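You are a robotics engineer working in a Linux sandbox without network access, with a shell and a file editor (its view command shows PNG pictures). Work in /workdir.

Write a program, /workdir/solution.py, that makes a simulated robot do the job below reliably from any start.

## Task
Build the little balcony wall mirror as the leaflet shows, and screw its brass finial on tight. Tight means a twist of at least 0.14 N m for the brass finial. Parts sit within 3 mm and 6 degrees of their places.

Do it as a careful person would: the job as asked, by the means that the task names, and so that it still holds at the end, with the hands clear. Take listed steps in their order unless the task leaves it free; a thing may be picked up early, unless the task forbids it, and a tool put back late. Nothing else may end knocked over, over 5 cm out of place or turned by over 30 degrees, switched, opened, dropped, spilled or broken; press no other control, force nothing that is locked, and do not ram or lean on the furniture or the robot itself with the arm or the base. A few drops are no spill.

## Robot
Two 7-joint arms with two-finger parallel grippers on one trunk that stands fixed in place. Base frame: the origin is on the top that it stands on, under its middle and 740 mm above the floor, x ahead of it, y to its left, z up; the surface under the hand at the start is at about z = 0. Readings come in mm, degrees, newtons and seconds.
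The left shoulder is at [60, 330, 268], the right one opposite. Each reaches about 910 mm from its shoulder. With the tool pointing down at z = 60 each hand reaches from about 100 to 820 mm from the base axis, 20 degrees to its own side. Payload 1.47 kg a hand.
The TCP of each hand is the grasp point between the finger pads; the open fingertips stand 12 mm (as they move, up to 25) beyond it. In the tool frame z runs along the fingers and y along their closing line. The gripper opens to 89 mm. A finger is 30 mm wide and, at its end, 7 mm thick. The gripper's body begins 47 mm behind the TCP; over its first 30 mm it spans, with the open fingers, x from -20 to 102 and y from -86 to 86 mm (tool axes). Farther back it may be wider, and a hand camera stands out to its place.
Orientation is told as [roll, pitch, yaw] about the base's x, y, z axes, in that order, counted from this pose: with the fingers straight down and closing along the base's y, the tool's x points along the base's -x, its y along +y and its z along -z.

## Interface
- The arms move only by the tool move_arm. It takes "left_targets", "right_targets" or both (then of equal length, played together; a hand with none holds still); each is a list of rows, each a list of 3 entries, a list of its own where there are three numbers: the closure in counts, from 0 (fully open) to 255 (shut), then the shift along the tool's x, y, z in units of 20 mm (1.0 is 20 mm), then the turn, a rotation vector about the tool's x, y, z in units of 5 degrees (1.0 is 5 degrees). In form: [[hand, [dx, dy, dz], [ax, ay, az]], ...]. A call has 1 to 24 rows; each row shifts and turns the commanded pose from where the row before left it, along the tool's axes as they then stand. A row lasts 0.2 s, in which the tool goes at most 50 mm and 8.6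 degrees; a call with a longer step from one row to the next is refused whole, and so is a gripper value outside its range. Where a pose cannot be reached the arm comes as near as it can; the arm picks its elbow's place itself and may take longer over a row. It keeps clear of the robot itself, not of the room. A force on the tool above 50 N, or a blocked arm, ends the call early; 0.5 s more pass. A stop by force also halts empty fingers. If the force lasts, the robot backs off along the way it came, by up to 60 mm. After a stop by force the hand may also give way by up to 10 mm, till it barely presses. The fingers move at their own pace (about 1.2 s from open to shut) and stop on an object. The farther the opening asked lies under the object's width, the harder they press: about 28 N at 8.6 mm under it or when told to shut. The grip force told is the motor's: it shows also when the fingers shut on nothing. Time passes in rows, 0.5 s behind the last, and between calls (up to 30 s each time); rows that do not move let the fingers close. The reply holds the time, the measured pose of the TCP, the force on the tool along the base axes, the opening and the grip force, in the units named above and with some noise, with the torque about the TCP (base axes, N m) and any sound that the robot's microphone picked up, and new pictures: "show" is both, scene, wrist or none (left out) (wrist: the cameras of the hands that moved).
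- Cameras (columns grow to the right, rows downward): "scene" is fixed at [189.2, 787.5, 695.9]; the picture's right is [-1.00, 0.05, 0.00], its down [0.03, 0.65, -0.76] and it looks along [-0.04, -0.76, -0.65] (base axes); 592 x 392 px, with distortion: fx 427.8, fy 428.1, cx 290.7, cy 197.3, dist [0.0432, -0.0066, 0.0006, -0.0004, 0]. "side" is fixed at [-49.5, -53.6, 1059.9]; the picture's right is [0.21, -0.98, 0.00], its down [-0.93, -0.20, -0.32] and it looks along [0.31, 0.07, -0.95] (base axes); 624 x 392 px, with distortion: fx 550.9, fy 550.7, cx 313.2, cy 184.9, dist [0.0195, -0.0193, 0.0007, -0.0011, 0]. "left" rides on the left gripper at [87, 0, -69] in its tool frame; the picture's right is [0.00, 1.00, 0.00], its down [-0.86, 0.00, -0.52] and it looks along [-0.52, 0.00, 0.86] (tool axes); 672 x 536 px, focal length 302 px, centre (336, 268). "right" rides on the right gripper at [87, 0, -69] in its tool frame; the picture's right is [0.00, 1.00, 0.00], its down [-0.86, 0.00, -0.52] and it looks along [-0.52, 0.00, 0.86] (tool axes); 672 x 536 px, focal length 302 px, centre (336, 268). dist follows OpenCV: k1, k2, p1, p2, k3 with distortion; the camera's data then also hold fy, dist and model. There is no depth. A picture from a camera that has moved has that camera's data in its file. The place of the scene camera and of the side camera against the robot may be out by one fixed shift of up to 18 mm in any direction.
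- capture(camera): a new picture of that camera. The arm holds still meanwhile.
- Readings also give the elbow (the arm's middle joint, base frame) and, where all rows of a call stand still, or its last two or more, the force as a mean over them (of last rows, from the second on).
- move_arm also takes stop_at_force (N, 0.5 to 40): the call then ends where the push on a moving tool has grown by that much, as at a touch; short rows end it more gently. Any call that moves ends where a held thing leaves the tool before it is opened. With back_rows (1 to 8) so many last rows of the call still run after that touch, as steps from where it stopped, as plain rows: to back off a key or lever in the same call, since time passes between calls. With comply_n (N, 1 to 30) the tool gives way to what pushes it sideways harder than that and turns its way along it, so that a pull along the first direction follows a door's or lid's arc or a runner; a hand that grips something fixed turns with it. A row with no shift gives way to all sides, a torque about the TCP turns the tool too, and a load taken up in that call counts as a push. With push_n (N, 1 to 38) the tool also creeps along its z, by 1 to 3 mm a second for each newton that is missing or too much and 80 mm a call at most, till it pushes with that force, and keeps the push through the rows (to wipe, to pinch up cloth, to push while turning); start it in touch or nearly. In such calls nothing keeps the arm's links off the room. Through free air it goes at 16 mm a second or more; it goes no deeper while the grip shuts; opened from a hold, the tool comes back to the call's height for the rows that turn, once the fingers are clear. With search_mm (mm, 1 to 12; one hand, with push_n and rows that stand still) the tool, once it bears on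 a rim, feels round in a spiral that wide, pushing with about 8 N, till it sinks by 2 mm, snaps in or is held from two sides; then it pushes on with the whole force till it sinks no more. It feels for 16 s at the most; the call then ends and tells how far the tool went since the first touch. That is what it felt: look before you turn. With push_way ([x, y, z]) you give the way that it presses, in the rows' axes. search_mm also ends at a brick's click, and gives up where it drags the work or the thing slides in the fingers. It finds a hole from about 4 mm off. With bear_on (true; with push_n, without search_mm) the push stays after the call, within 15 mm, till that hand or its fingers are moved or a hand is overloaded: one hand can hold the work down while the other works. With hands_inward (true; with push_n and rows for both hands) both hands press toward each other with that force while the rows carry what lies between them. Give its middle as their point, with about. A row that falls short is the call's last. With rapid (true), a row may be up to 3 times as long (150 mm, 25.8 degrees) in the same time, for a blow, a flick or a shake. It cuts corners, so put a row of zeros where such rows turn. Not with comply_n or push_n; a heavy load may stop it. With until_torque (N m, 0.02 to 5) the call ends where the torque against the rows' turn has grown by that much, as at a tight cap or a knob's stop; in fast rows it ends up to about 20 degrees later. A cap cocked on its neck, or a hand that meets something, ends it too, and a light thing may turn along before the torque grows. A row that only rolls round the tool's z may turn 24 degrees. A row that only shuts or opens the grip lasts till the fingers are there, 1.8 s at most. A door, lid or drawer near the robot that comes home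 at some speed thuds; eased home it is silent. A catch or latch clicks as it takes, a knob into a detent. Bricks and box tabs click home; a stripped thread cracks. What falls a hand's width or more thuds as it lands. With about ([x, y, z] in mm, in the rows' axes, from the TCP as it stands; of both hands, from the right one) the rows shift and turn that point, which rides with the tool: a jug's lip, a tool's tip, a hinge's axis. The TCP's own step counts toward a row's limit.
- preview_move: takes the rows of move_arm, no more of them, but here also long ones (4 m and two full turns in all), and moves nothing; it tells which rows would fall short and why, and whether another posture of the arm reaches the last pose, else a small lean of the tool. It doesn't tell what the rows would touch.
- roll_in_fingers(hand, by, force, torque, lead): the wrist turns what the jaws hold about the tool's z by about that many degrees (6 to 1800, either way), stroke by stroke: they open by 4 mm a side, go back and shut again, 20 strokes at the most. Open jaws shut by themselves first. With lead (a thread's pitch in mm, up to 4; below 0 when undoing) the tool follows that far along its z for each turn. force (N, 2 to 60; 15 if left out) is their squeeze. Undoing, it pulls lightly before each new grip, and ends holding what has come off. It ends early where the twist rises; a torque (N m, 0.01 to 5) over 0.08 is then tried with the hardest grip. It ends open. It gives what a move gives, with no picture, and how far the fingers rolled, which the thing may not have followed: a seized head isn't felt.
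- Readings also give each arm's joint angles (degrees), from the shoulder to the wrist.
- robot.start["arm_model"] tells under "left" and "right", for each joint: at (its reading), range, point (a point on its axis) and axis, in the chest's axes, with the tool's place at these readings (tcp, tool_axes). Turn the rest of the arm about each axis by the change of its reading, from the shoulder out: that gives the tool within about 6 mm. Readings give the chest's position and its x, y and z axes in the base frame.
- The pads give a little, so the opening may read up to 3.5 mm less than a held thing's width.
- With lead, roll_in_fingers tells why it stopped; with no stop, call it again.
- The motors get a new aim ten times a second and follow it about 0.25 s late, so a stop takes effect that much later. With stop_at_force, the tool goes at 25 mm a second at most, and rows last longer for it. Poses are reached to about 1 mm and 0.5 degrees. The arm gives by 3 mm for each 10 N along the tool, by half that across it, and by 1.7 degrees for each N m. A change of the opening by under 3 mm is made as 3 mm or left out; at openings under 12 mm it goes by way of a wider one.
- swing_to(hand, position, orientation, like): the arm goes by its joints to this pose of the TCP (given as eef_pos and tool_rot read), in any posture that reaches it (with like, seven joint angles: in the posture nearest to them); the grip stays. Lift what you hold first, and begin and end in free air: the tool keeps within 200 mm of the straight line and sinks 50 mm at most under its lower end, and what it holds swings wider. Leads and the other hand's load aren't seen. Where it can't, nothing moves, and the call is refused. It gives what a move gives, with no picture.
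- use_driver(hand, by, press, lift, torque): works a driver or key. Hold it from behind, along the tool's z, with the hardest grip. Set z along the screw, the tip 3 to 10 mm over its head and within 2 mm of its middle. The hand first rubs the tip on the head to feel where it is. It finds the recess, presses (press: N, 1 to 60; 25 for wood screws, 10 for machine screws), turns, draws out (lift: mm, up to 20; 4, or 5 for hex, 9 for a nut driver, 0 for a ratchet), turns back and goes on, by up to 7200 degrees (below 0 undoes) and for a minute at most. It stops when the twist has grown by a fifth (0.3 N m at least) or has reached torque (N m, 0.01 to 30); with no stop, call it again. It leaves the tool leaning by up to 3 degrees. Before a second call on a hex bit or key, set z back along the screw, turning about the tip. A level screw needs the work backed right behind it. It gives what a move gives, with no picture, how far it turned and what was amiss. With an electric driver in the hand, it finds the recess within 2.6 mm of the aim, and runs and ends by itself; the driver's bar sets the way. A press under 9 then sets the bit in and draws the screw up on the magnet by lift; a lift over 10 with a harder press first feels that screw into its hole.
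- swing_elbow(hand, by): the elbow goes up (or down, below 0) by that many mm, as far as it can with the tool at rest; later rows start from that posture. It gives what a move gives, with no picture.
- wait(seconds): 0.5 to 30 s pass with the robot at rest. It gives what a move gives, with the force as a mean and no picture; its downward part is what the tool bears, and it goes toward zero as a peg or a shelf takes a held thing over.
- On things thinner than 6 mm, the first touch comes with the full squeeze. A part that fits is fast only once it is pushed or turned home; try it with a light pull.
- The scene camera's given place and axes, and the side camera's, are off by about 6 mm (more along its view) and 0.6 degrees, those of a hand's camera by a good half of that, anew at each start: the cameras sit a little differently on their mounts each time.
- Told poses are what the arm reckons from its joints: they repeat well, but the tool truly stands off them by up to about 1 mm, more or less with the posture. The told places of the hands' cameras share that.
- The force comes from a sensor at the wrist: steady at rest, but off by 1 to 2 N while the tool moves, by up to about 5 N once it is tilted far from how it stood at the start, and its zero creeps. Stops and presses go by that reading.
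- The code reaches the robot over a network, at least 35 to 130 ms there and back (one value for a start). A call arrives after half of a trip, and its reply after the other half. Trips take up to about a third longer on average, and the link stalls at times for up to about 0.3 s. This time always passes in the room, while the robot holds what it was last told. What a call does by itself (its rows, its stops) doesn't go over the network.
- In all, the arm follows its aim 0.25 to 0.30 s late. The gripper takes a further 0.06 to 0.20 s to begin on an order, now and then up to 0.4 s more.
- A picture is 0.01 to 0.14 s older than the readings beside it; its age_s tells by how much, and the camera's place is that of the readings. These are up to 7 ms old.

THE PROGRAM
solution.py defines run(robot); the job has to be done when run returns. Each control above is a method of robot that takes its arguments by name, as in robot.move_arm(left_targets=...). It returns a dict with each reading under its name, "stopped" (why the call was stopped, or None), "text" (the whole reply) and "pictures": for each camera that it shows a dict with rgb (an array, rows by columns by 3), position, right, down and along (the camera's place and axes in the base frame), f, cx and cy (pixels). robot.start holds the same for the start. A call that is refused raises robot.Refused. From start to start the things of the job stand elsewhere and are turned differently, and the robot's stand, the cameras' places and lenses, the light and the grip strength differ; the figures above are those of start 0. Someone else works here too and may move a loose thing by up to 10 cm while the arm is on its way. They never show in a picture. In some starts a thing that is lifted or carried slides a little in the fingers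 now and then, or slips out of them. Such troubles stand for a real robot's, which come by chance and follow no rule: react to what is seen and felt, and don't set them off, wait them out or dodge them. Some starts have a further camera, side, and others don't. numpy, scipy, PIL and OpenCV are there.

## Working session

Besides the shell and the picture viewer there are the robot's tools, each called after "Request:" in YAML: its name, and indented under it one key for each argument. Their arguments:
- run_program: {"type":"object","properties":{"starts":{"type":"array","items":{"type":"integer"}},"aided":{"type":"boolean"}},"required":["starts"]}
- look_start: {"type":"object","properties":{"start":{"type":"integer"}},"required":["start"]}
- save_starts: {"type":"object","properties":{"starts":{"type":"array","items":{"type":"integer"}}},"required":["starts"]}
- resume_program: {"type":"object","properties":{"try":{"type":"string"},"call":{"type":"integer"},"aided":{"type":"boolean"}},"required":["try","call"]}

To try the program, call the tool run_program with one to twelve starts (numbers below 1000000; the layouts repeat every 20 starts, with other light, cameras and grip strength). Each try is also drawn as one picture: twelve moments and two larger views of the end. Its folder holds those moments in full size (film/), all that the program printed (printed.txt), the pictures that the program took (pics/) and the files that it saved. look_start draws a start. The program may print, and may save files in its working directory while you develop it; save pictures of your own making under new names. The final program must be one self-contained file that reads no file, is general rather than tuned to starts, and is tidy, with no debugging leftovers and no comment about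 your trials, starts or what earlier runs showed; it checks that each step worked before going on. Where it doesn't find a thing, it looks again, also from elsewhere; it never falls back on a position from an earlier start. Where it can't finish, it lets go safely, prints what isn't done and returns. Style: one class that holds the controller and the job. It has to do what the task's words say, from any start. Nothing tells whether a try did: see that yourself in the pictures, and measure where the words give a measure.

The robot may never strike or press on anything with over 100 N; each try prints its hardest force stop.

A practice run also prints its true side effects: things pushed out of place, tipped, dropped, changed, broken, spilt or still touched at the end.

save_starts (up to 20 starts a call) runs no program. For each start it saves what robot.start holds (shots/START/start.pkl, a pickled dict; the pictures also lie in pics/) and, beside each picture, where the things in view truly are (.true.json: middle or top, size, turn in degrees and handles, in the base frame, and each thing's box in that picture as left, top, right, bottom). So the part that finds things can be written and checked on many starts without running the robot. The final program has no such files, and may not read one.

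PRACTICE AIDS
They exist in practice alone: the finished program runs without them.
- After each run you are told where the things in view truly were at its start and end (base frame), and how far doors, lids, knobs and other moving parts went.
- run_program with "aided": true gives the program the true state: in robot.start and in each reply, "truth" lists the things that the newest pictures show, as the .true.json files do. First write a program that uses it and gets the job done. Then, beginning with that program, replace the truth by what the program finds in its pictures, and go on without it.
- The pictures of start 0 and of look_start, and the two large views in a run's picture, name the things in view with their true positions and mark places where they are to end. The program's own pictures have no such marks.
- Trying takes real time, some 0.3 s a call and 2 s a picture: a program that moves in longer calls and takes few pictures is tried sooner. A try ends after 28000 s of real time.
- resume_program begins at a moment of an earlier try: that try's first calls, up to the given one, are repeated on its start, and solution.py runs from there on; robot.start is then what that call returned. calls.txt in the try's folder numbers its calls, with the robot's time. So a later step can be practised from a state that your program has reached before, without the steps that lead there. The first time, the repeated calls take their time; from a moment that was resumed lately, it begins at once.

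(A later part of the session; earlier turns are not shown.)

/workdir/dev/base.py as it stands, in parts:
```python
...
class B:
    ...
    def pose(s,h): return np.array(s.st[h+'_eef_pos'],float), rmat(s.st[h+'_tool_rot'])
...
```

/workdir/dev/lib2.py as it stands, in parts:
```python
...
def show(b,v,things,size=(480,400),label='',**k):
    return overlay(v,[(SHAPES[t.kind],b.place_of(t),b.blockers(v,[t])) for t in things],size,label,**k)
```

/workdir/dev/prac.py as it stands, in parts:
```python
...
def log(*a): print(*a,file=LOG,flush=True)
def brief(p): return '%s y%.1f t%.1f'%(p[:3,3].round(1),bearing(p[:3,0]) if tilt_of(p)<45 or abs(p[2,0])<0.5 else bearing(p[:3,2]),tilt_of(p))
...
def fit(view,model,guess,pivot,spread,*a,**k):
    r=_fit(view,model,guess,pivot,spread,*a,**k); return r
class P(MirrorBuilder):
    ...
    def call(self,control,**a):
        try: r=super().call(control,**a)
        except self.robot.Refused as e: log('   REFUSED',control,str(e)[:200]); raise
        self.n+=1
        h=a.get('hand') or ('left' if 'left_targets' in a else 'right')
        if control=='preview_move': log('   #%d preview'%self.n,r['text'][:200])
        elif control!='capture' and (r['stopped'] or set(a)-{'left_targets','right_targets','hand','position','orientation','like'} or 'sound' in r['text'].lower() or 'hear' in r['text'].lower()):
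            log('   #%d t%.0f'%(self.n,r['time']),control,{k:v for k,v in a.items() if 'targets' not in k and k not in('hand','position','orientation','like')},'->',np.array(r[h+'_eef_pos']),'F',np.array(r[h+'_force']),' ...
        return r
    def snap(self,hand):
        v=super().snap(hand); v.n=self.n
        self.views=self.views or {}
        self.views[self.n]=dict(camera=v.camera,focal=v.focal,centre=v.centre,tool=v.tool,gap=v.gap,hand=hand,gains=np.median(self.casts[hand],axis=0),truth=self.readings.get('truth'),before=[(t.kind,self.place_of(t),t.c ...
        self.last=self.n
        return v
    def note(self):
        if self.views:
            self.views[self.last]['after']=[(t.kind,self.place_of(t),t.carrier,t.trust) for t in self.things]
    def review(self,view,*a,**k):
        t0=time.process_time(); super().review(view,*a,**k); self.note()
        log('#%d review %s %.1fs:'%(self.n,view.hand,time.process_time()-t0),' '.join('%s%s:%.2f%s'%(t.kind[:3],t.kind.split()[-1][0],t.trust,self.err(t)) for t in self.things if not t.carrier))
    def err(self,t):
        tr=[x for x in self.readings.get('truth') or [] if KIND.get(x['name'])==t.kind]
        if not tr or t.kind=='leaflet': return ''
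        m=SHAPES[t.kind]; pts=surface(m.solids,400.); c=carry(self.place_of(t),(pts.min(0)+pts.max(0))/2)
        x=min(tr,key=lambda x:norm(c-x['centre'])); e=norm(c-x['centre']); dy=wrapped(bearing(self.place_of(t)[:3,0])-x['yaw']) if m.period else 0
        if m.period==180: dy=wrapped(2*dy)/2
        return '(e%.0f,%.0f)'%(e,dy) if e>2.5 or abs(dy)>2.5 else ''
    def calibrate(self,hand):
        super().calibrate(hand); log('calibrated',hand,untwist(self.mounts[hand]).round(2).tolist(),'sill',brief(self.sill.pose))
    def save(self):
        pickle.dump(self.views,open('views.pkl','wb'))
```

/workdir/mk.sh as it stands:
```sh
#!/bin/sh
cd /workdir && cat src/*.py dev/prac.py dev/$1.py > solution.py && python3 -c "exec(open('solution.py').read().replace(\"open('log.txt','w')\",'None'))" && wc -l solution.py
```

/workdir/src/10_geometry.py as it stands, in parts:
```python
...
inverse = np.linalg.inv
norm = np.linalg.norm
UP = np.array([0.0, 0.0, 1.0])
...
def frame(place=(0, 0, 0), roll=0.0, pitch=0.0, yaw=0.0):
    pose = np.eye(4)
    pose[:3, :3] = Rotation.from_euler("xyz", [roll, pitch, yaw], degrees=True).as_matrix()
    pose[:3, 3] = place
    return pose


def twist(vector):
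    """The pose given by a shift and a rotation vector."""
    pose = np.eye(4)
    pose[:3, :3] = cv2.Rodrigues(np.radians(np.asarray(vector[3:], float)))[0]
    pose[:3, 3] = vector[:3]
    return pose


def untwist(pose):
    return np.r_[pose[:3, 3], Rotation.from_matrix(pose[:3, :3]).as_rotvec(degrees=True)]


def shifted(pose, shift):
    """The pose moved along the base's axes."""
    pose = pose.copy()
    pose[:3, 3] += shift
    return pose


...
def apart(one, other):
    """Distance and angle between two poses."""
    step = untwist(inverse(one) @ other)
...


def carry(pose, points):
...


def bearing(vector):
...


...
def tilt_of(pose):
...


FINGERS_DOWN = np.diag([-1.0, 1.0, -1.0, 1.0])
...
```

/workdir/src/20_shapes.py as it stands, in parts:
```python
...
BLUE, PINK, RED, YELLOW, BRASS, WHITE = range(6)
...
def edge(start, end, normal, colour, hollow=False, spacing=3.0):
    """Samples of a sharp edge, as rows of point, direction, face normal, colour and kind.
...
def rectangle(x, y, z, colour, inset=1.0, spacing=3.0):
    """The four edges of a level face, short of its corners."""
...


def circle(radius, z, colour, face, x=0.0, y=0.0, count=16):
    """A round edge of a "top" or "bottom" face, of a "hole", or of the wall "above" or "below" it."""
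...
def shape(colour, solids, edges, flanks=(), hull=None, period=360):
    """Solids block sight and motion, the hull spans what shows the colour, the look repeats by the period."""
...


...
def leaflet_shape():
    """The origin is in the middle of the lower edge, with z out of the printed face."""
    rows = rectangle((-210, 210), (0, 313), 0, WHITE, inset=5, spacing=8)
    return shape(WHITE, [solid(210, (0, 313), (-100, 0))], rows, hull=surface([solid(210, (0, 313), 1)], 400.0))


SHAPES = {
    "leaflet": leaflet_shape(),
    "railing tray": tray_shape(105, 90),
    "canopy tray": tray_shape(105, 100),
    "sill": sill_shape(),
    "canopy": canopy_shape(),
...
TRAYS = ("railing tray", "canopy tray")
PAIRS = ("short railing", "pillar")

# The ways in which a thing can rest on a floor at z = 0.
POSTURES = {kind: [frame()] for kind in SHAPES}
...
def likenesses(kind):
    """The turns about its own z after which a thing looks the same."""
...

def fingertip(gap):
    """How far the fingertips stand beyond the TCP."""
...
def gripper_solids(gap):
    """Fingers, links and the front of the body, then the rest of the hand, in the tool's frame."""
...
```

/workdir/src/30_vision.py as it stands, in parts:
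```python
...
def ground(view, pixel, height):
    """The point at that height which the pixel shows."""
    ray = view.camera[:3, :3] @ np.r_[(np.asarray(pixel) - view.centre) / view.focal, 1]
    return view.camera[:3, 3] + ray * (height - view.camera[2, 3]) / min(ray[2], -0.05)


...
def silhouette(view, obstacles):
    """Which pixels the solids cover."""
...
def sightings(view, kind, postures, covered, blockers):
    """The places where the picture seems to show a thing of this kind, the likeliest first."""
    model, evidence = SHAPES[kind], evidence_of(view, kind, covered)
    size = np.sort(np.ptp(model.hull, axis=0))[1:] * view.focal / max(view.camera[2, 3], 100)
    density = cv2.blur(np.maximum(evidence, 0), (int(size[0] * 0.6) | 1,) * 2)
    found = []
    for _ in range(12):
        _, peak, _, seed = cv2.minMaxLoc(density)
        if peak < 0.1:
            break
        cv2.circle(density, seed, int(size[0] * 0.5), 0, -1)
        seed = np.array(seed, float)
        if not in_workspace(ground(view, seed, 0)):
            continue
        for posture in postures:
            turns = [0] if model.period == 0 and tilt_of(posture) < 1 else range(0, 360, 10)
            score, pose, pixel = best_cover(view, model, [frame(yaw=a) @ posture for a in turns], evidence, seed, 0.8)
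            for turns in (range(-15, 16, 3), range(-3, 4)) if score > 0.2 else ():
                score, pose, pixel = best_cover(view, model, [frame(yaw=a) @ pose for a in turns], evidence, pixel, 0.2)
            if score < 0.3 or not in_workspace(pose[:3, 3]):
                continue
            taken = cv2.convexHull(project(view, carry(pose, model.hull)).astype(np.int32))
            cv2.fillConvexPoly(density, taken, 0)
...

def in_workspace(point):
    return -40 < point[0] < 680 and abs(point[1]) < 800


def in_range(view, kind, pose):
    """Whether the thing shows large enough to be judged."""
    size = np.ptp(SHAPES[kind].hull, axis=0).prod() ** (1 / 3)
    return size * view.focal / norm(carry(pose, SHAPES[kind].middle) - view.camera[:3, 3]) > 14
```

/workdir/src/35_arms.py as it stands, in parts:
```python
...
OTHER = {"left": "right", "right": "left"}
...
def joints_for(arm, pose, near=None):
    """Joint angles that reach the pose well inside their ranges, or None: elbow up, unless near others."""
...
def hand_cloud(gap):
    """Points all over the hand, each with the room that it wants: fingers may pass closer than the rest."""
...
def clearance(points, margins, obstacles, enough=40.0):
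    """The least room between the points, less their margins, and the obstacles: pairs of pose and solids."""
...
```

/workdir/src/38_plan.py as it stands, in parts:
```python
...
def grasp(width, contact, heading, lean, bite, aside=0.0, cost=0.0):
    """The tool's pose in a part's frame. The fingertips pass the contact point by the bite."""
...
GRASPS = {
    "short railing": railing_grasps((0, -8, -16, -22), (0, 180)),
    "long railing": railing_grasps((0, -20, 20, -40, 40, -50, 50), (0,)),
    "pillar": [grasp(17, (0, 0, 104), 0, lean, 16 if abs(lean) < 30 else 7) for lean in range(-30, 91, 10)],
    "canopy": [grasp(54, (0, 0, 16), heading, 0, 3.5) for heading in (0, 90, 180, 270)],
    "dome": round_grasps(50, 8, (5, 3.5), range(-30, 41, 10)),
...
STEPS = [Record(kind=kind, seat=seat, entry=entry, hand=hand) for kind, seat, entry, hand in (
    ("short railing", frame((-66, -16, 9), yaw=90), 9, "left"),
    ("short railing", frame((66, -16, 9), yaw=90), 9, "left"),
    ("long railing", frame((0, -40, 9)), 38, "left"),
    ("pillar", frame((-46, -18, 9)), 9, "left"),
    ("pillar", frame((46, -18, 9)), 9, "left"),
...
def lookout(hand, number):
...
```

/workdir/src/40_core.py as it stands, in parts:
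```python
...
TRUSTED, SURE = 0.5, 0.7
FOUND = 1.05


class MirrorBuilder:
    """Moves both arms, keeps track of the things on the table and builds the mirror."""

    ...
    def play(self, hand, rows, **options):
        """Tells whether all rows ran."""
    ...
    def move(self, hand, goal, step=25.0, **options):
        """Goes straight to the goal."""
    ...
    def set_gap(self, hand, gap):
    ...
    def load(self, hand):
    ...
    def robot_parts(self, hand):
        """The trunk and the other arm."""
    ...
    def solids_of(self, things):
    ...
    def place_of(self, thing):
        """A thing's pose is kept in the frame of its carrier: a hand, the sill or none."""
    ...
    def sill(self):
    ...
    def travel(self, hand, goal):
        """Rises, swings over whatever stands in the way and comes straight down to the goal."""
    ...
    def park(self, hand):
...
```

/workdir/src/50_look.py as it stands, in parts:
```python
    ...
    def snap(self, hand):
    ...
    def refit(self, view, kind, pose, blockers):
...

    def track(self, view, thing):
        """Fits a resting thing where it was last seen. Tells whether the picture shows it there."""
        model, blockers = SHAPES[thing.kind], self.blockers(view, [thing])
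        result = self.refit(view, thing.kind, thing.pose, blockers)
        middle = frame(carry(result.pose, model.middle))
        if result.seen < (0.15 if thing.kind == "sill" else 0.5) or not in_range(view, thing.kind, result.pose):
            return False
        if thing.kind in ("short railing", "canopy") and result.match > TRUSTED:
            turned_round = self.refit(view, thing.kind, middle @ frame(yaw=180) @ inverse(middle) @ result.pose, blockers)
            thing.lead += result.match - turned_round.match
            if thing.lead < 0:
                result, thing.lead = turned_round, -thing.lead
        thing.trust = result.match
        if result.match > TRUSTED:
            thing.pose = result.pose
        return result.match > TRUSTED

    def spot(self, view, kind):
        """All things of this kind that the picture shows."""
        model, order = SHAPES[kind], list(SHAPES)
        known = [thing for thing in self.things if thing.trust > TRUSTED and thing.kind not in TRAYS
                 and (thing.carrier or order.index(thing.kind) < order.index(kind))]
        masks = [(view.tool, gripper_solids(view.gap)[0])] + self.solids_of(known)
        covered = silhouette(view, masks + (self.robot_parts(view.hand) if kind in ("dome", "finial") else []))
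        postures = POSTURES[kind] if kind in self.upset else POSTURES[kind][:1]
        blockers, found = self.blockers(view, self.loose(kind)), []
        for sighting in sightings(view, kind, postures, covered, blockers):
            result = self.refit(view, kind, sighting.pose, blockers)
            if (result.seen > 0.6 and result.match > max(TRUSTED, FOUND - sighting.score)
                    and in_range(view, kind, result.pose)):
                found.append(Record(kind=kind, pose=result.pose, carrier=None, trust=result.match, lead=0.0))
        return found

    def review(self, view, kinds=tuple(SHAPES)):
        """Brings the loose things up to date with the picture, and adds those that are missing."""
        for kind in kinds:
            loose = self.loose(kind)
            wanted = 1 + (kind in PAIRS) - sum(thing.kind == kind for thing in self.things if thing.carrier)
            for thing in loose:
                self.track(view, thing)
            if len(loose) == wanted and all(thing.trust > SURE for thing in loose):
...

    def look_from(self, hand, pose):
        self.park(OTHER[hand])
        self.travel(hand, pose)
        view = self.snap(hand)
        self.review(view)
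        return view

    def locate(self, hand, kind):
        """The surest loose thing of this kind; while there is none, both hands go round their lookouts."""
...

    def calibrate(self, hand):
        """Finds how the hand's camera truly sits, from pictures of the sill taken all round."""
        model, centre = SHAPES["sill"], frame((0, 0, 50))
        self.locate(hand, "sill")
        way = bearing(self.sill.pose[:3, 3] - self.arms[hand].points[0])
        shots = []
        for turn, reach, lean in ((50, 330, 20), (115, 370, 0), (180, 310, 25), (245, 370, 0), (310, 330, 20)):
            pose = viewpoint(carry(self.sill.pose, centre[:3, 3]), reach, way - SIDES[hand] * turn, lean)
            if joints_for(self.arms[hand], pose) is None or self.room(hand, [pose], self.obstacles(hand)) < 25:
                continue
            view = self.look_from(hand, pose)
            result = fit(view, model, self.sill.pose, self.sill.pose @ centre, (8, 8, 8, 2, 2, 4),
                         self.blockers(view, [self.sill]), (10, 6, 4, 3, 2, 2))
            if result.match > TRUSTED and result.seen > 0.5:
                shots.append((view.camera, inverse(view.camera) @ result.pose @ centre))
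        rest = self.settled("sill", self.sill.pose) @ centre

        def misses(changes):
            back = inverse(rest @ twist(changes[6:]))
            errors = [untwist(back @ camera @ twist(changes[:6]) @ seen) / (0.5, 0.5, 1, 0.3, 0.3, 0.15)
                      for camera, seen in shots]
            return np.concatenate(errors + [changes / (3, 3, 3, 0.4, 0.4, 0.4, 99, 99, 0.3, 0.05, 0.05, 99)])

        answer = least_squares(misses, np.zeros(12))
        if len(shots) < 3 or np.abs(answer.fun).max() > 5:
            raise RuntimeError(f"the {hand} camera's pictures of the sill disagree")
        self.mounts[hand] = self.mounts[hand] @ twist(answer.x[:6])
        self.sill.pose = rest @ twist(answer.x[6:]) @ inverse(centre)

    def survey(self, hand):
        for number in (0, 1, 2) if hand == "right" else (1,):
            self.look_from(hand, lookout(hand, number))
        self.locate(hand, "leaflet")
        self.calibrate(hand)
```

View /workdir/pics/a.png

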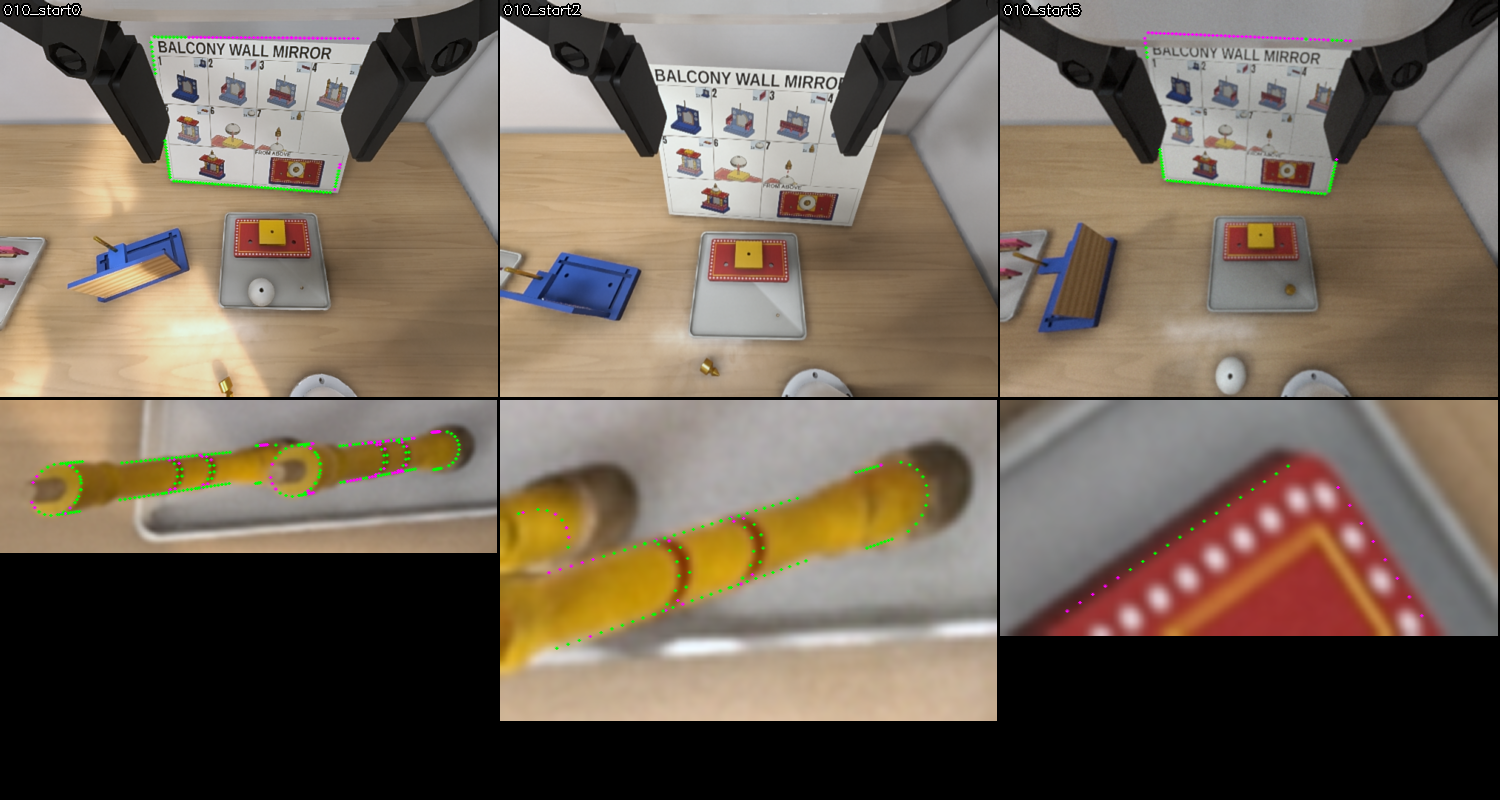

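```bash
cd /workdir && python3 - <<'E'
s=open('src/30_vision.py').read()
s=s.replace('''    ray = view.camera[:3, :3] @ np.r_[(np.asarray(pixel) - view.centre) / view.focal, 1]
    return view.camera[:3, 3] + ray * (height - view.camera[2, 3]) / min(ray[2], -0.05)
''','''    ray = (pixel - view.centre) / view.focal @ view.camera[:3, :2].T + view.camera[:3, 2]
    return view.camera[:3, 3] + ray * (height - view.camera[2, 3]) / np.minimum(ray[..., 2:], -0.05)
''')
s=s.replace('''    found = []
    for _ in range(12):''','''    density *= in_workspace(ground(view, np.indices(density.shape[::-1]).T, carry(postures[0], model.middle)[2]))
    found = []
    for _ in range(8):''')
s=s.replace('''        cv2.circle(density, seed, int(size[0] * 0.5), 0, -1)
        seed = np.array(seed, float)
        if not in_workspace(ground(view, seed, 0)):
            continue
''','''        cv2.circle(density, seed, int(size[0] * 0.7), 0, -1)
        seed = np.array(seed, float)
''')
s=s.replace('''def in_workspace(point):
    return -40 < point[0] < 680 and abs(point[1]) < 800
''','''def in_workspace(points):
    return (points[..., 0] > -40) & (points[..., 0] < 660) & (np.abs(points[..., 1]) < 680)
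''')
s=s[:s.index('def in_range')]+'''def detail(view, kind, pose):
    """How many pixels across the thing shows."""
    size = np.ptp(SHAPES[kind].hull, axis=0).prod() ** (1 / 3)
    return size * view.focal / norm(carry(pose, SHAPES[kind].middle) - view.camera[:3, 3])


def overlap(one, other):
    """Whether two resting things claim the same ground."""
    prints = []
    for thing in (one, other):
        corners = carry(thing.pose, SHAPES[thing.kind].hull)[:, :2]
        corners = corners[:, None] + 4 * np.array([(1, 0), (0, 1), (-1, 0), (0, -1)])
        prints.append(cv2.convexHull(np.float32(corners).reshape(-1, 2)))
    return cv2.intersectConvexConvex(*prints)[0] > 0.25 * min(map(cv2.contourArea, prints))


def best_company(candidates, wanted):
    """The most trusted set of things that do not overlap and has no more of a kind than wanted."""
    options = []
    for kind, count in wanted.items():
        own = sorted((thing for thing in candidates if thing.kind == kind), key=lambda thing: -thing.trust)[:8]
        options.append([group for size in range(count + 1) for group in itertools.combinations(own, size)])
    companies = sorted((sum(groups, ()) for groups in itertools.product(*options)),
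                       key=lambda company: -sum(thing.trust + 0.01 for thing in company))
    return next(company for company in companies
                if not any(overlap(*pair) for pair in itertools.combinations(company, 2)))


'''
open('src/30_vision.py','w').write(s)

s=open('src/20_shapes.py').read()
s=s.replace('''    rows = rectangle((-210, 210), (0, 313), 0, WHITE, inset=5, spacing=8)
''','''    corners = [(-210, 190, 0), (-210, 0, 0), (210, 0, 0), (210, 190, 0)]
    rows = [row for a, b in zip(corners, corners[1:]) for row in edge(a, b, UP, WHITE, spacing=6)]
''')
s=s.replace('''PAIRS = ("short railing", "pillar")
''','''RAILINGS = ("long railing", "short railing")
PAIRS = ("short railing", "pillar")

# Kinds that may be taken for each other are sorted out together; earlier families mask the later ones.
FAMILIES = [("leaflet",), ("sill",), TRAYS, ("canopy",), RAILINGS, ("pillar",), ("dome",), ("finial",)]
''')
open('src/20_shapes.py','w').write(s)

s=open('src/50_look.py').read()
a=s.index('    def track'); b=s.index('    def look_from')
s=s[:a]+'''    def track(self, view, thing):
        """Fits a resting thing where it was last seen. Tells whether the picture shows it there."""
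        model, blockers = SHAPES[thing.kind], self.blockers(view, [thing])
        result = self.refit(view, thing.kind, thing.pose, blockers)
        close = detail(view, thing.kind, thing.pose) > CLOSE.get(thing.kind, 0) and result.seen > 0.6
        if result.seen < (0.15 if thing.kind == "sill" else 0.5) or not (close or result.match > thing.trust - 0.2):
            return False
        if thing.kind in ("short railing", "canopy") and result.match > TRUSTED:
            middle = frame(carry(result.pose, model.middle))
            rival = self.refit(view, thing.kind, middle @ frame(yaw=180) @ inverse(middle) @ result.pose, blockers)
            thing.lead += (result.match - rival.match) * (detail(view, thing.kind, thing.pose) / 40) ** 2
            if thing.lead < 0:
                result, thing.lead = rival, -thing.lead
        thing.trust = result.match if close else max(thing.trust, result.match)
        if result.match > TRUSTED:
            thing.pose = result.pose
        return result.match > TRUSTED

    def spot(self, view, family):
        """All things of this family that the picture seems to show."""
        earlier = sum(FAMILIES[:FAMILIES.index(family)], ())
        known = [thing for thing in self.things if thing.trust > TRUSTED and thing.kind not in TRAYS
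                 and (thing.carrier or thing.kind in earlier)]
        masks = [(view.tool, gripper_solids(view.gap)[0])] + self.solids_of(known)
        covered = silhouette(view, masks + (self.robot_parts(view.hand) if "pillar" in earlier else []))
        blockers, found = self.blockers(view, sum(map(self.loose, family), [])), []
        for kind in family:
            postures = POSTURES[kind] if kind in self.upset else POSTURES[kind][:1]
            for sighting in sightings(view, kind, postures, covered, blockers):
                result = self.refit(view, kind, sighting.pose, blockers)
                enough = 0.75 if kind in TRAYS else max(TRUSTED, FOUND - sighting.score)
                if result.seen > enough and result.match > enough and detail(view, kind, result.pose) > 14:
                    found.append(Record(kind=kind, pose=result.pose, carrier=None, trust=result.match, lead=0.0))
        return found

    def review(self, view, families=FAMILIES):
        """Brings the loose things up to date with the picture, and adds those that are missing."""
        for family in families:
            loose = sum(map(self.loose, family), [])
            wanted = {kind: 1 + (kind in PAIRS) - sum(thing.kind == kind for thing in self.things if thing.carrier)
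                      for kind in family}
            for thing in loose:
                self.track(view, thing)
            if len(loose) < sum(wanted.values()) or any(thing.trust < SURE for thing in loose):
                rest = [thing for thing in self.things if thing.kind not in family or thing.carrier]
                self.things = rest + list(best_company(loose + self.spot(view, family), wanted))

'''+s[b:]
s=s.replace('''    def look_from(self, hand, pose):
        self.park(OTHER[hand])
        self.travel(hand, pose)
        view = self.snap(hand)
        self.review(view)
        return view
''','''    def look_from(self, hand, pose, families=FAMILIES):
        self.park(OTHER[hand])
        self.travel(hand, pose)
        view = self.snap(hand)
        self.review(view, families)
        return view
''')
s=s.replace('''            view = self.look_from(hand, pose)
            result = fit''','''            view = self.look_from(hand, pose, FAMILIES[:2])
            views.append(view)
            result = fit''')
s=s.replace('''    def calibrate(self, hand):
        """Finds how the hand's camera truly sits, from pictures of the sill taken all round."""
        model, centre = SHAPES["sill"], frame((0, 0, 50))
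        self.locate(hand, "sill")
''','''    def survey(self, hand):
        """Finds how the hand's camera truly sits, from pictures of the sill taken all round, and what they show."""
        model, centre = SHAPES["sill"], frame((0, 0, 50))
        views = [self.look_from(hand, lookout(hand, number), FAMILIES[:2])
                 for number in ((0, 1, 2) if hand == "right" else (1,))]
        self.locate(hand, "leaflet")
        self.locate(hand, "sill")
''')
s=s[:s.index('''

    def survey(self, hand):
        for number''')]+'''
        for view in views:
            view.camera = view.camera @ twist(answer.x[:6])
            self.review(view)

'''
open('src/50_look.py','w').write(s)
s=open('src/40_core.py').read()
s=s.replace('''FOUND = 1.05
''','''FOUND = 1.05

# From how many pixels across a picture may overrule an earlier one.
CLOSE = {"canopy": 65, "long railing": 32, "short railing": 25, "pillar": 35, "dome": 32, "finial": 25}
''')
open('src/40_core.py','w').write(s)
s=open('dev/prac.py').read()
s=s.replace('''    def calibrate(self,hand):
        super().calibrate(hand);''','''    def survey(self,hand):
        super().survey(hand);''')
s=s.replace("truth=self.readings.get('truth'),before","truth=self.readings.get('truth'),readings={k:x for k,x in self.readings.items() if k.startswith(('left_','right_'))},before")
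s=s.replace("self.last=self.n\n","self.last=self.n\n")
s=s.replace('''    def note(self):
        if self.views:
            self.views[self.last]['after']=[(t.kind,self.place_of(t),t.carrier,t.trust) for t in self.things]
''','''    def note(self,view):
        self.views[view.n]['after']=[(t.kind,self.place_of(t),t.carrier,t.trust) for t in self.things]; self.views[view.n]['camera']=view.camera
''').replace('self.note()','self.note(view)').replace("%(self.n,view.hand,time","%(view.n,view.hand,time").replace("self.err(t)) for t in self.things if not t.carrier","self.err(t,view)) for t in sorted(self.things,key=lambda t:list(SHAPES).index(t.kind)) if not t.carrier")
s=s.replace('''    def err(self,t):
        tr=[x for x in self.readings.get('truth') or []''','''    def err(self,t,view):
        tr=[x for x in self.views[view.n]['truth'] or []''')
open('dev/prac.py','w').write(s)
E
sed -n '/def survey/,$p' src/50_look.py
```

```text
    def survey(self, hand):
        """Finds how the hand's camera truly sits, from pictures of the sill taken all round, and what they show."""
        model, centre = SHAPES["sill"], frame((0, 0, 50))
        views = [self.look_from(hand, lookout(hand, number), FAMILIES[:2])
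                 for number in ((0, 1, 2) if hand == "right" else (1,))]
        self.locate(hand, "leaflet")
        self.locate(hand, "sill")
        way = bearing(self.sill.pose[:3, 3] - self.arms[hand].points[0])
        shots = []
        for turn, reach, lean in ((50, 330, 20), (115, 370, 0), (180, 310, 25), (245, 370, 0), (310, 330, 20)):
            pose = viewpoint(carry(self.sill.pose, centre[:3, 3]), reach, way - SIDES[hand] * turn, lean)
            if joints_for(self.arms[hand], pose) is None or self.room(hand, [pose], self.obstacles(hand)) < 25:
                continue
            view = self.look_from(hand, pose, FAMILIES[:2])
            views.append(view)
            result = fit(view, model, self.sill.pose, self.sill.pose @ centre, (8, 8, 8, 2, 2, 4),
                         self.blockers(view, [self.sill]), (10, 6, 4, 3, 2, 2))
            if result.match > TRUSTED and result.seen > 0.5:
                shots.append((view.camera, inverse(view.camera) @ result.pose @ centre))
        rest = self.settled("sill", self.sill.pose) @ centre

        def misses(changes):
            back = inverse(rest @ twist(changes[6:]))
            errors = [untwist(back @ camera @ twist(changes[:6]) @ seen) / (0.5, 0.5, 1, 0.3, 0.3, 0.15)
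                      for camera, seen in shots]
            return np.concatenate(errors + [changes / (3, 3, 3, 0.4, 0.4, 0.4, 99, 99, 0.3, 0.05, 0.05, 99)])

        answer = least_squares(misses, np.zeros(12))
        if len(shots) < 3 or np.abs(answer.fun).max() > 5:
            raise RuntimeError(f"the {hand} camera's pictures of the sill disagree")
        self.mounts[hand] = self.mounts[hand] @ twist(answer.x[:6])
        self.sill.pose = rest @ twist(answer.x[6:]) @ inverse(centre)
        for view in views:
            view.camera = view.camera @ twist(answer.x[:6])
            self.review(view)
```

```bash
cd /workdir && cat > src/60_handle.py <<'E'
    # ------------------------------------------------------------ choosing where to take hold

    def awkwardness(self, hand, tool, gaps, obstacles):
        """The cost of coming straight down to this pose; infinite where the room or the reach is lacking."""
        if any(clearance(carry(tool, hand_cloud(gap)[0]), hand_cloud(gap)[1], obstacles, 1.0) < 1.0 for gap in gaps):
            return np.inf
        points, margins = hand_cloud(max(gaps))
        room = 10.0
        for rise in (8, 30, 70, 130):
            room = clearance(carry(tool, points) + UP * rise, margins, obstacles, room)
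        arm = self.arms[hand]
        angles = joints_for(arm, tool) if room > 1.0 else None
        if angles is None or joints_for(arm, shifted(tool, UP * 100), angles) is None:
            return np.inf
        return 12 / room + max(0, 30 - np.abs(arm.limits.T - angles).min()) / 12

    def reaches(self, hand, tool):
        step = untwist(inverse(self.tool(hand)) @ tool)
        row = [self.closures[hand], (step[:3] / 20).tolist(), (step[3:] / 5).tolist()]
        text = self.call("preview_move", **{hand + "_targets": [row]})["text"]
        return "every row is in reach" in text or "another posture of the arm reaches" in text

    def easiest(self, hand, options, gaps, obstacles):
        """Of the options, each with a tool pose and a cost, the cheapest that the arm reaches, or None."""
        rated = []
        for option in sorted(options, key=lambda option: option.cost):
            if sum(other.cost < option.cost + 1.5 for other in rated) > 5:
                break
            option.cost += self.awkwardness(hand, option.tool, gaps, obstacles)
            if option.cost < np.inf:
                rated.append(option)
        return next((option for option in sorted(rated, key=lambda option: option.cost)
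                     if self.reaches(hand, option.tool)), None)

    def seating(self, hand, step, hold, width, without):
        """The easiest way to bring a part that lies so in the hand to its seat, looking at the sill's front."""
        options = []
        for turn in likenesses(step.kind):
            tool = self.sill.pose @ step.seat @ turn @ inverse(hold)
            facing = np.cos(np.radians(bearing(tool[:3, 1]) - 90 - bearing(self.sill.pose[:3, 1])))
            options.append(Record(tool=tool, seat=step.seat @ turn, cost=1 - facing))
        return self.easiest(hand, options, (width, width + 10), self.obstacles(hand, without))

    def plan_grasp(self, hand, thing, grasps, sequel):
        """The cheapest grasp, counting what the sequel tells of the way on from there."""
        best, obstacles = None, self.obstacles(hand, thing)
        own = self.solids_of([thing])
        for choice in sorted(grasps, key=lambda choice: choice.cost):
            if best and choice.cost + 2.4 >= best.cost:
                break
            gap, options = choice.width + 16, []
            for turn in likenesses(thing.kind):
                tool = thing.pose @ turn @ choice.tool
                if abs(tool[2, 1]) < 0.1 and tool[2, 2] < -0.4:
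                    options.append(Record(tool=tool, cost=choice.cost + tilt_of(tool @ FINGERS_DOWN) / 30))
            if options and clearance(carry(options[0].tool, hand_cloud(gap)[0]), 0.0, own) > 3:
                onward = sequel(choice)
                option = self.easiest(hand, options, (choice.width, gap), obstacles) if onward else None
                if option and (best is None or option.cost + onward.cost < best.cost):
                    best = Record(tool=option.tool, grasp=choice, cost=option.cost + onward.cost)
        return best

    # ------------------------------------------------------------ picking up

    def find_again(self, hand, kind, plan):
        """Looks once more; gives the thing and the tool's pose for it, or None if the plan no longer holds."""
        view = self.snap(hand)
        self.review(view)
        options = [(thing, thing.pose @ turn @ plan.grasp.tool) for thing in self.loose(kind)
                   if self.track(view, thing) for turn in likenesses(kind)]
        for thing, tool in sorted(options, key=lambda option: sum(apart(option[1], plan.tool)))[:1]:
            gaps = (plan.grasp.width, plan.grasp.width + 16)
            if max(apart(tool, plan.tool)) < 10 and self.awkwardness(hand, tool, gaps, self.obstacles(hand, thing)) < 99:
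                return thing, tool
        return None

    def pick(self, hand, kind, choose):
        """Takes a loose thing of this kind by the grasp that choose plans for it, and lifts it."""
        self.park(OTHER[hand])
        for _ in range(6):
            plan = choose(self.locate(hand, kind))
            if plan is None:
                raise RuntimeError(f"the {hand} hand finds no way to take the {kind}")
            self.set_gap(hand, plan.grasp.width + 16)
            self.travel(hand, shifted(plan.tool, UP * 110))
            found = self.find_again(hand, kind, plan)
            if found:
                thing, plan.tool = found
                top = carry(thing.pose, SHAPES[kind].points)[:, 2].max()
                lowest = carry(plan.tool, hand_cloud(plan.grasp.width + 16)[0])[:, 2].min()
                self.move(hand, shifted(plan.tool, UP * (top - lowest + 12)))
                found = self.find_again(hand, kind, plan)
            if found:
                return self.grip(hand, *found, plan.grasp.width)
        raise RuntimeError(f"the {kind} is not where it seems to be")

    def grip(self, hand, thing, tool, width):
        self.move(hand, shifted(tool, UP * (self.tool(hand)[2, 3] - tool[2, 3] - 4)))
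        self.move(hand, tool, 4.0, stop_at_force=6)
        self.set_gap(hand, 0)
        if not width - 4 < self.gap(hand) < width + 2:
            self.set_gap(hand, width + 16)
            raise RuntimeError(f"the fingers missed the {thing.kind}")
        thing.carrier, thing.pose, thing.width = hand, inverse(self.tool(hand)) @ thing.pose, width
        self.move(hand, shifted(tool, UP * 15), 4.0)
        self.move(hand, shifted(tool, UP * 60))
        self.check_hold(self.snap(hand))

    def check_hold(self, view):
        """Finds how the part lies between the fingers."""
        thing = self.load(view.hand)
        pads = view.tool @ frame((0, 0, fingertip(view.gap) - 8))
        result = fit(view, SHAPES[thing.kind], self.place_of(thing), pads, (2, 0.7, 1, 0.4, 3, 0.4),
                     self.blockers(view, [thing]))
        if result.match < TRUSTED or view.gap < thing.width - 4:
            raise RuntimeError(f"the {thing.kind} has slipped")
        thing.pose = inverse(view.tool) @ result.pose
        return result

    # ------------------------------------------------------------ putting down

    def press_down(self, hand, goal, force=3):
        """Sinks gently a little past the goal. Tells how far above it the hand has stopped."""
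        self.play(hand, self.rows(hand, shifted(goal, -3 * UP), 1.2), stop_at_force=force)
        return self.tool(hand)[2, 3] - goal[2, 3]

    def let_go(self, hand, carrier, pose):
        thing = self.load(hand)
        self.set_gap(hand, thing.width + 10)
        thing.carrier, thing.pose = carrier, pose
        self.move(hand, shifted(self.tool(hand), UP * 25), 8.0)
        self.move(hand, shifted(self.tool(hand), UP * 60))

    def line_up(self, hand, step):
        """Brings the part over its seat. Gives the seat, turned as the part is, and the tool's pose there."""
        thing = self.load(hand)
        for _ in range(4):
            self.locate(hand, "sill")
            plan = self.seating(hand, step, thing.pose, thing.width, thing)
            if plan is None:
                raise RuntimeError(f"the {hand} hand finds no way to the seat of the {step.kind}")
            self.travel(hand, shifted(plan.tool, UP * (step.entry + 70)))
            for rise in (6, 3):
                view = self.snap(hand)
                self.check_hold(view)
                self.review(view, [("sill",)])
                goal = self.sill.pose @ plan.seat @ inverse(thing.pose)
                if self.sill.trust < TRUSTED or max(apart(goal, plan.tool)) > 10:
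                    break
                self.move(hand, shifted(goal, UP * (step.entry + rise)), 15.0)
            else:
                return plan.seat, goal
        raise RuntimeError("the sill is not where it seems to be")

    def insert(self, hand, step):
        seat, goal = self.line_up(hand, step)
        short = self.press_down(hand, goal)
        if short > 2.5:
            raise RuntimeError(f"the {step.kind} does not go into its seat")
        self.let_go(hand, "sill", seat)

    def add(self, step):
        hand = step.hand
        self.pick(hand, step.kind, lambda thing: self.plan_grasp(
            hand, thing, GRASPS[step.kind],
            lambda choice: self.seating(hand, step, inverse(choice.tool), choice.width, thing)))
        self.insert(hand, step)

E
cat >> dev/prac.py <<'E'
    def plan_grasp(self,hand,thing,*a):
        t0=time.process_time(); n=self.n; p=super().plan_grasp(hand,thing,*a)
        log('plan',hand,thing.kind,brief(thing.pose),'%.1fs %d previews'%(time.process_time()-t0,self.n-n),p and ('cost %.1f tool %s hd %.0f lean %.0f local %s'%(p.cost,p.tool[:3,3],bearing(p.tool[:3,1])-90,np.degrees(np.arcsin(p.tool[2,0])),p.grasp.tool[:3,3])))
        return p
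    def check_hold(self,view):
        t=self.load(view.hand)
        try: r=super().check_hold(view)
        finally: self.note(view)
        log('#%d hold'%view.n,t.kind,'m%.2f s%.2f'%(r.match,r.seen),r.change.round(2).tolist(),'gap',view.gap); return r
    def track(self,view,thing):
        old=thing.pose; r=super().track(view,thing)
        if thing.kind=='sill' and self.load(view.hand): log('#%d sill'%view.n,r,'%.2f'%thing.trust,untwist(inverse(old)@thing.pose).round(2).tolist(),'z%.2f'%thing.pose[2,3])
        return r
    def press_down(self,hand,goal,*a,**k):
        r=super().press_down(hand,goal,*a,**k); log('PRESS',self.load(hand).kind,'short %.1f'%r,'off',(self.tool(hand)-goal)[:2,3].round(2).tolist()); return r
E
sed -i "s/if control=='preview_move': log('   #%d preview'%self.n,r\['text'\]\[:200\])/if control=='preview_move': 'every row' in r['text'] or 'another posture' in r['text'] or log('   #%d preview'%self.n,r['text'][:200])/" dev/prac.py
cat > dev/run_a.py <<'E'
def run(robot):
    b=P(robot)
    try:
        b.survey('right'); b.survey('left')
        for t in b.things: log(t.kind,brief(t.pose),round(t.trust,2),round(t.lead,2))
        for s in STEPS[:7]:
            log('==== STEP',s.kind); b.add(s)
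        print('done')
    except Exception: log(traceback.format_exc()); print(traceback.format_exc()[-200:])
    b.save()
E
./mk.sh run_a
```

```text
1275 solution.py
```

Request:
run_program:
  starts: [0,5]
  aided: true

```text
start 0: the program ran to its end; ended at 77 s after 69 calls; force stops 0; side effects: none; picture: runs/011_start0/film.png
truly, at the start (base frame, mm): mirror wall sill middle [303.0, 4.0, 88.0], turned 111.0 degrees; short railing middle [266.0, 381.0, 24.0], turned -91.0 degrees; short railing middle [264.0, 285.0, 24.0], turned -91.0 degrees; long railing middle [325.0, 332.0, 24.0], turned -91.0 degrees; turned pillar middle [213.0, 375.0, 66.0], turned -91.0 degrees; turned pillar middle [211.0, 295.0, 66.0], turned -91.0 degrees; red canopy middle [356.0, -262.0, 16.0], turned -91.0 degrees; white dome middle [247.0, -237.0, 19.0], turned 76.0 degrees; brass finial middle [101.0, -181.0, 10.0], turned -151.0 degrees; balcony mirror leaflet middle [589.0, -231.0, 133.0], turned -95.0 degrees; canopy tray middle [317.0, -262.0, 7.0], turned -91.0 degrees; railing tray middle [270.0, 333.0, 8.0], turned -91.0 degrees
truly, at the end (base frame, mm): mirror wall sill middle [303.0, 4.0, 88.0], turned 111.0 degrees; short railing middle [266.0, 381.0, 24.0], turned -91.0 degrees; short railing middle [264.0, 285.0, 24.0], turned -91.0 degrees; long railing middle [325.0, 332.0, 24.0], turned -91.0 degrees; turned pillar middle [213.0, 375.0, 66.0], turned -91.0 degrees; turned pillar middle [211.0, 295.0, 66.0], turned -91.0 degrees; red canopy middle [356.0, -262.0, 16.0], turned -91.0 degrees; white dome middle [247.0, -237.0, 19.0], turned 76.0 degrees; brass finial middle [101.0, -181.0, 10.0], turned -151.0 degrees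; canopy tray middle [317.0, -262.0, 7.0], turned -91.0 degrees; balcony mirror leaflet middle [589.0, -231.0, 133.0], turned -95.0 degrees; railing tray middle [270.0, 333.0, 8.0], turned -91.0 degrees
^^^^^^^^^^^^^^^^
  File "solution.py", line 1120, in pick
    raise RuntimeError(f"the {hand} hand finds no way to take the {kind}")
RuntimeError: the left hand finds no way to take the short railing

start 5: the program ran to its end; ended at 102 s after 100 calls; force stops 0; side effects: jh side1 is still touched; picture: runs/011_start5/film.png
truly, at the start (base frame, mm): mirror wall sill middle [267.0, 106.0, 88.0], turned -175.0 degrees; short railing middle [270.0, 367.0, 24.0], turned -85.0 degrees; short railing middle [278.0, 271.0, 24.0], turned -85.0 degrees; long railing middle [334.0, 324.0, 24.0], turned -85.0 degrees; turned pillar middle [218.0, 355.0, 66.0], turned -85.0 degrees; turned pillar middle [224.0, 275.0, 66.0], turned -85.0 degrees; red canopy middle [349.0, -250.0, 16.0], turned -90.0 degrees; white dome middle [117.0, -194.0, 14.0], turned -102.0 degrees; brass finial middle [248.0, -305.0, 21.0], turned -90.0 degrees; railing tray middle [279.0, 320.0, 8.0], turned -85.0 degrees; balcony mirror leaflet middle [592.0, -225.0, 133.0], turned -96.0 degrees; canopy tray middle [310.0, -250.0, 7.0], turned -90.0 degrees
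truly, at the end (base frame, mm): mirror wall sill middle [267.0, 106.0, 88.0], turned -175.0 degrees; short railing middle [333.0, 116.0, 37.0], turned -85.0 degrees; short railing middle [278.0, 272.0, 24.0], turned -86.0 degrees; long railing middle [334.0, 324.0, 24.0], turned -86.0 degrees; turned pillar middle [219.0, 355.0, 66.0], turned -86.0 degrees; turned pillar middle [225.0, 275.0, 66.0], turned -86.0 degrees; red canopy middle [349.0, -250.0, 16.0], turned -90.0 degrees; white dome middle [117.0, -194.0, 14.0], turned -102.0 degrees; brass finial middle [248.0, -305.0, 21.0], turned -90.0 degrees; railing tray middle [280.0, 320.0, 8.0], turned -86.0 degrees; canopy tray middle [310.0, -250.0, 7.0], turned -90.0 degrees; balcony mirror leaflet middle [592.0, -225.0, 133.0], turned -96.0 degrees
)
    ~~~~~~~~~~~^^^^^^^^^^^^
  File "solution.py", line 1196, in insert
    raise RuntimeError(f"the {step.kind} does not go into its seat")
RuntimeError: the short railing does not go into its seat
```

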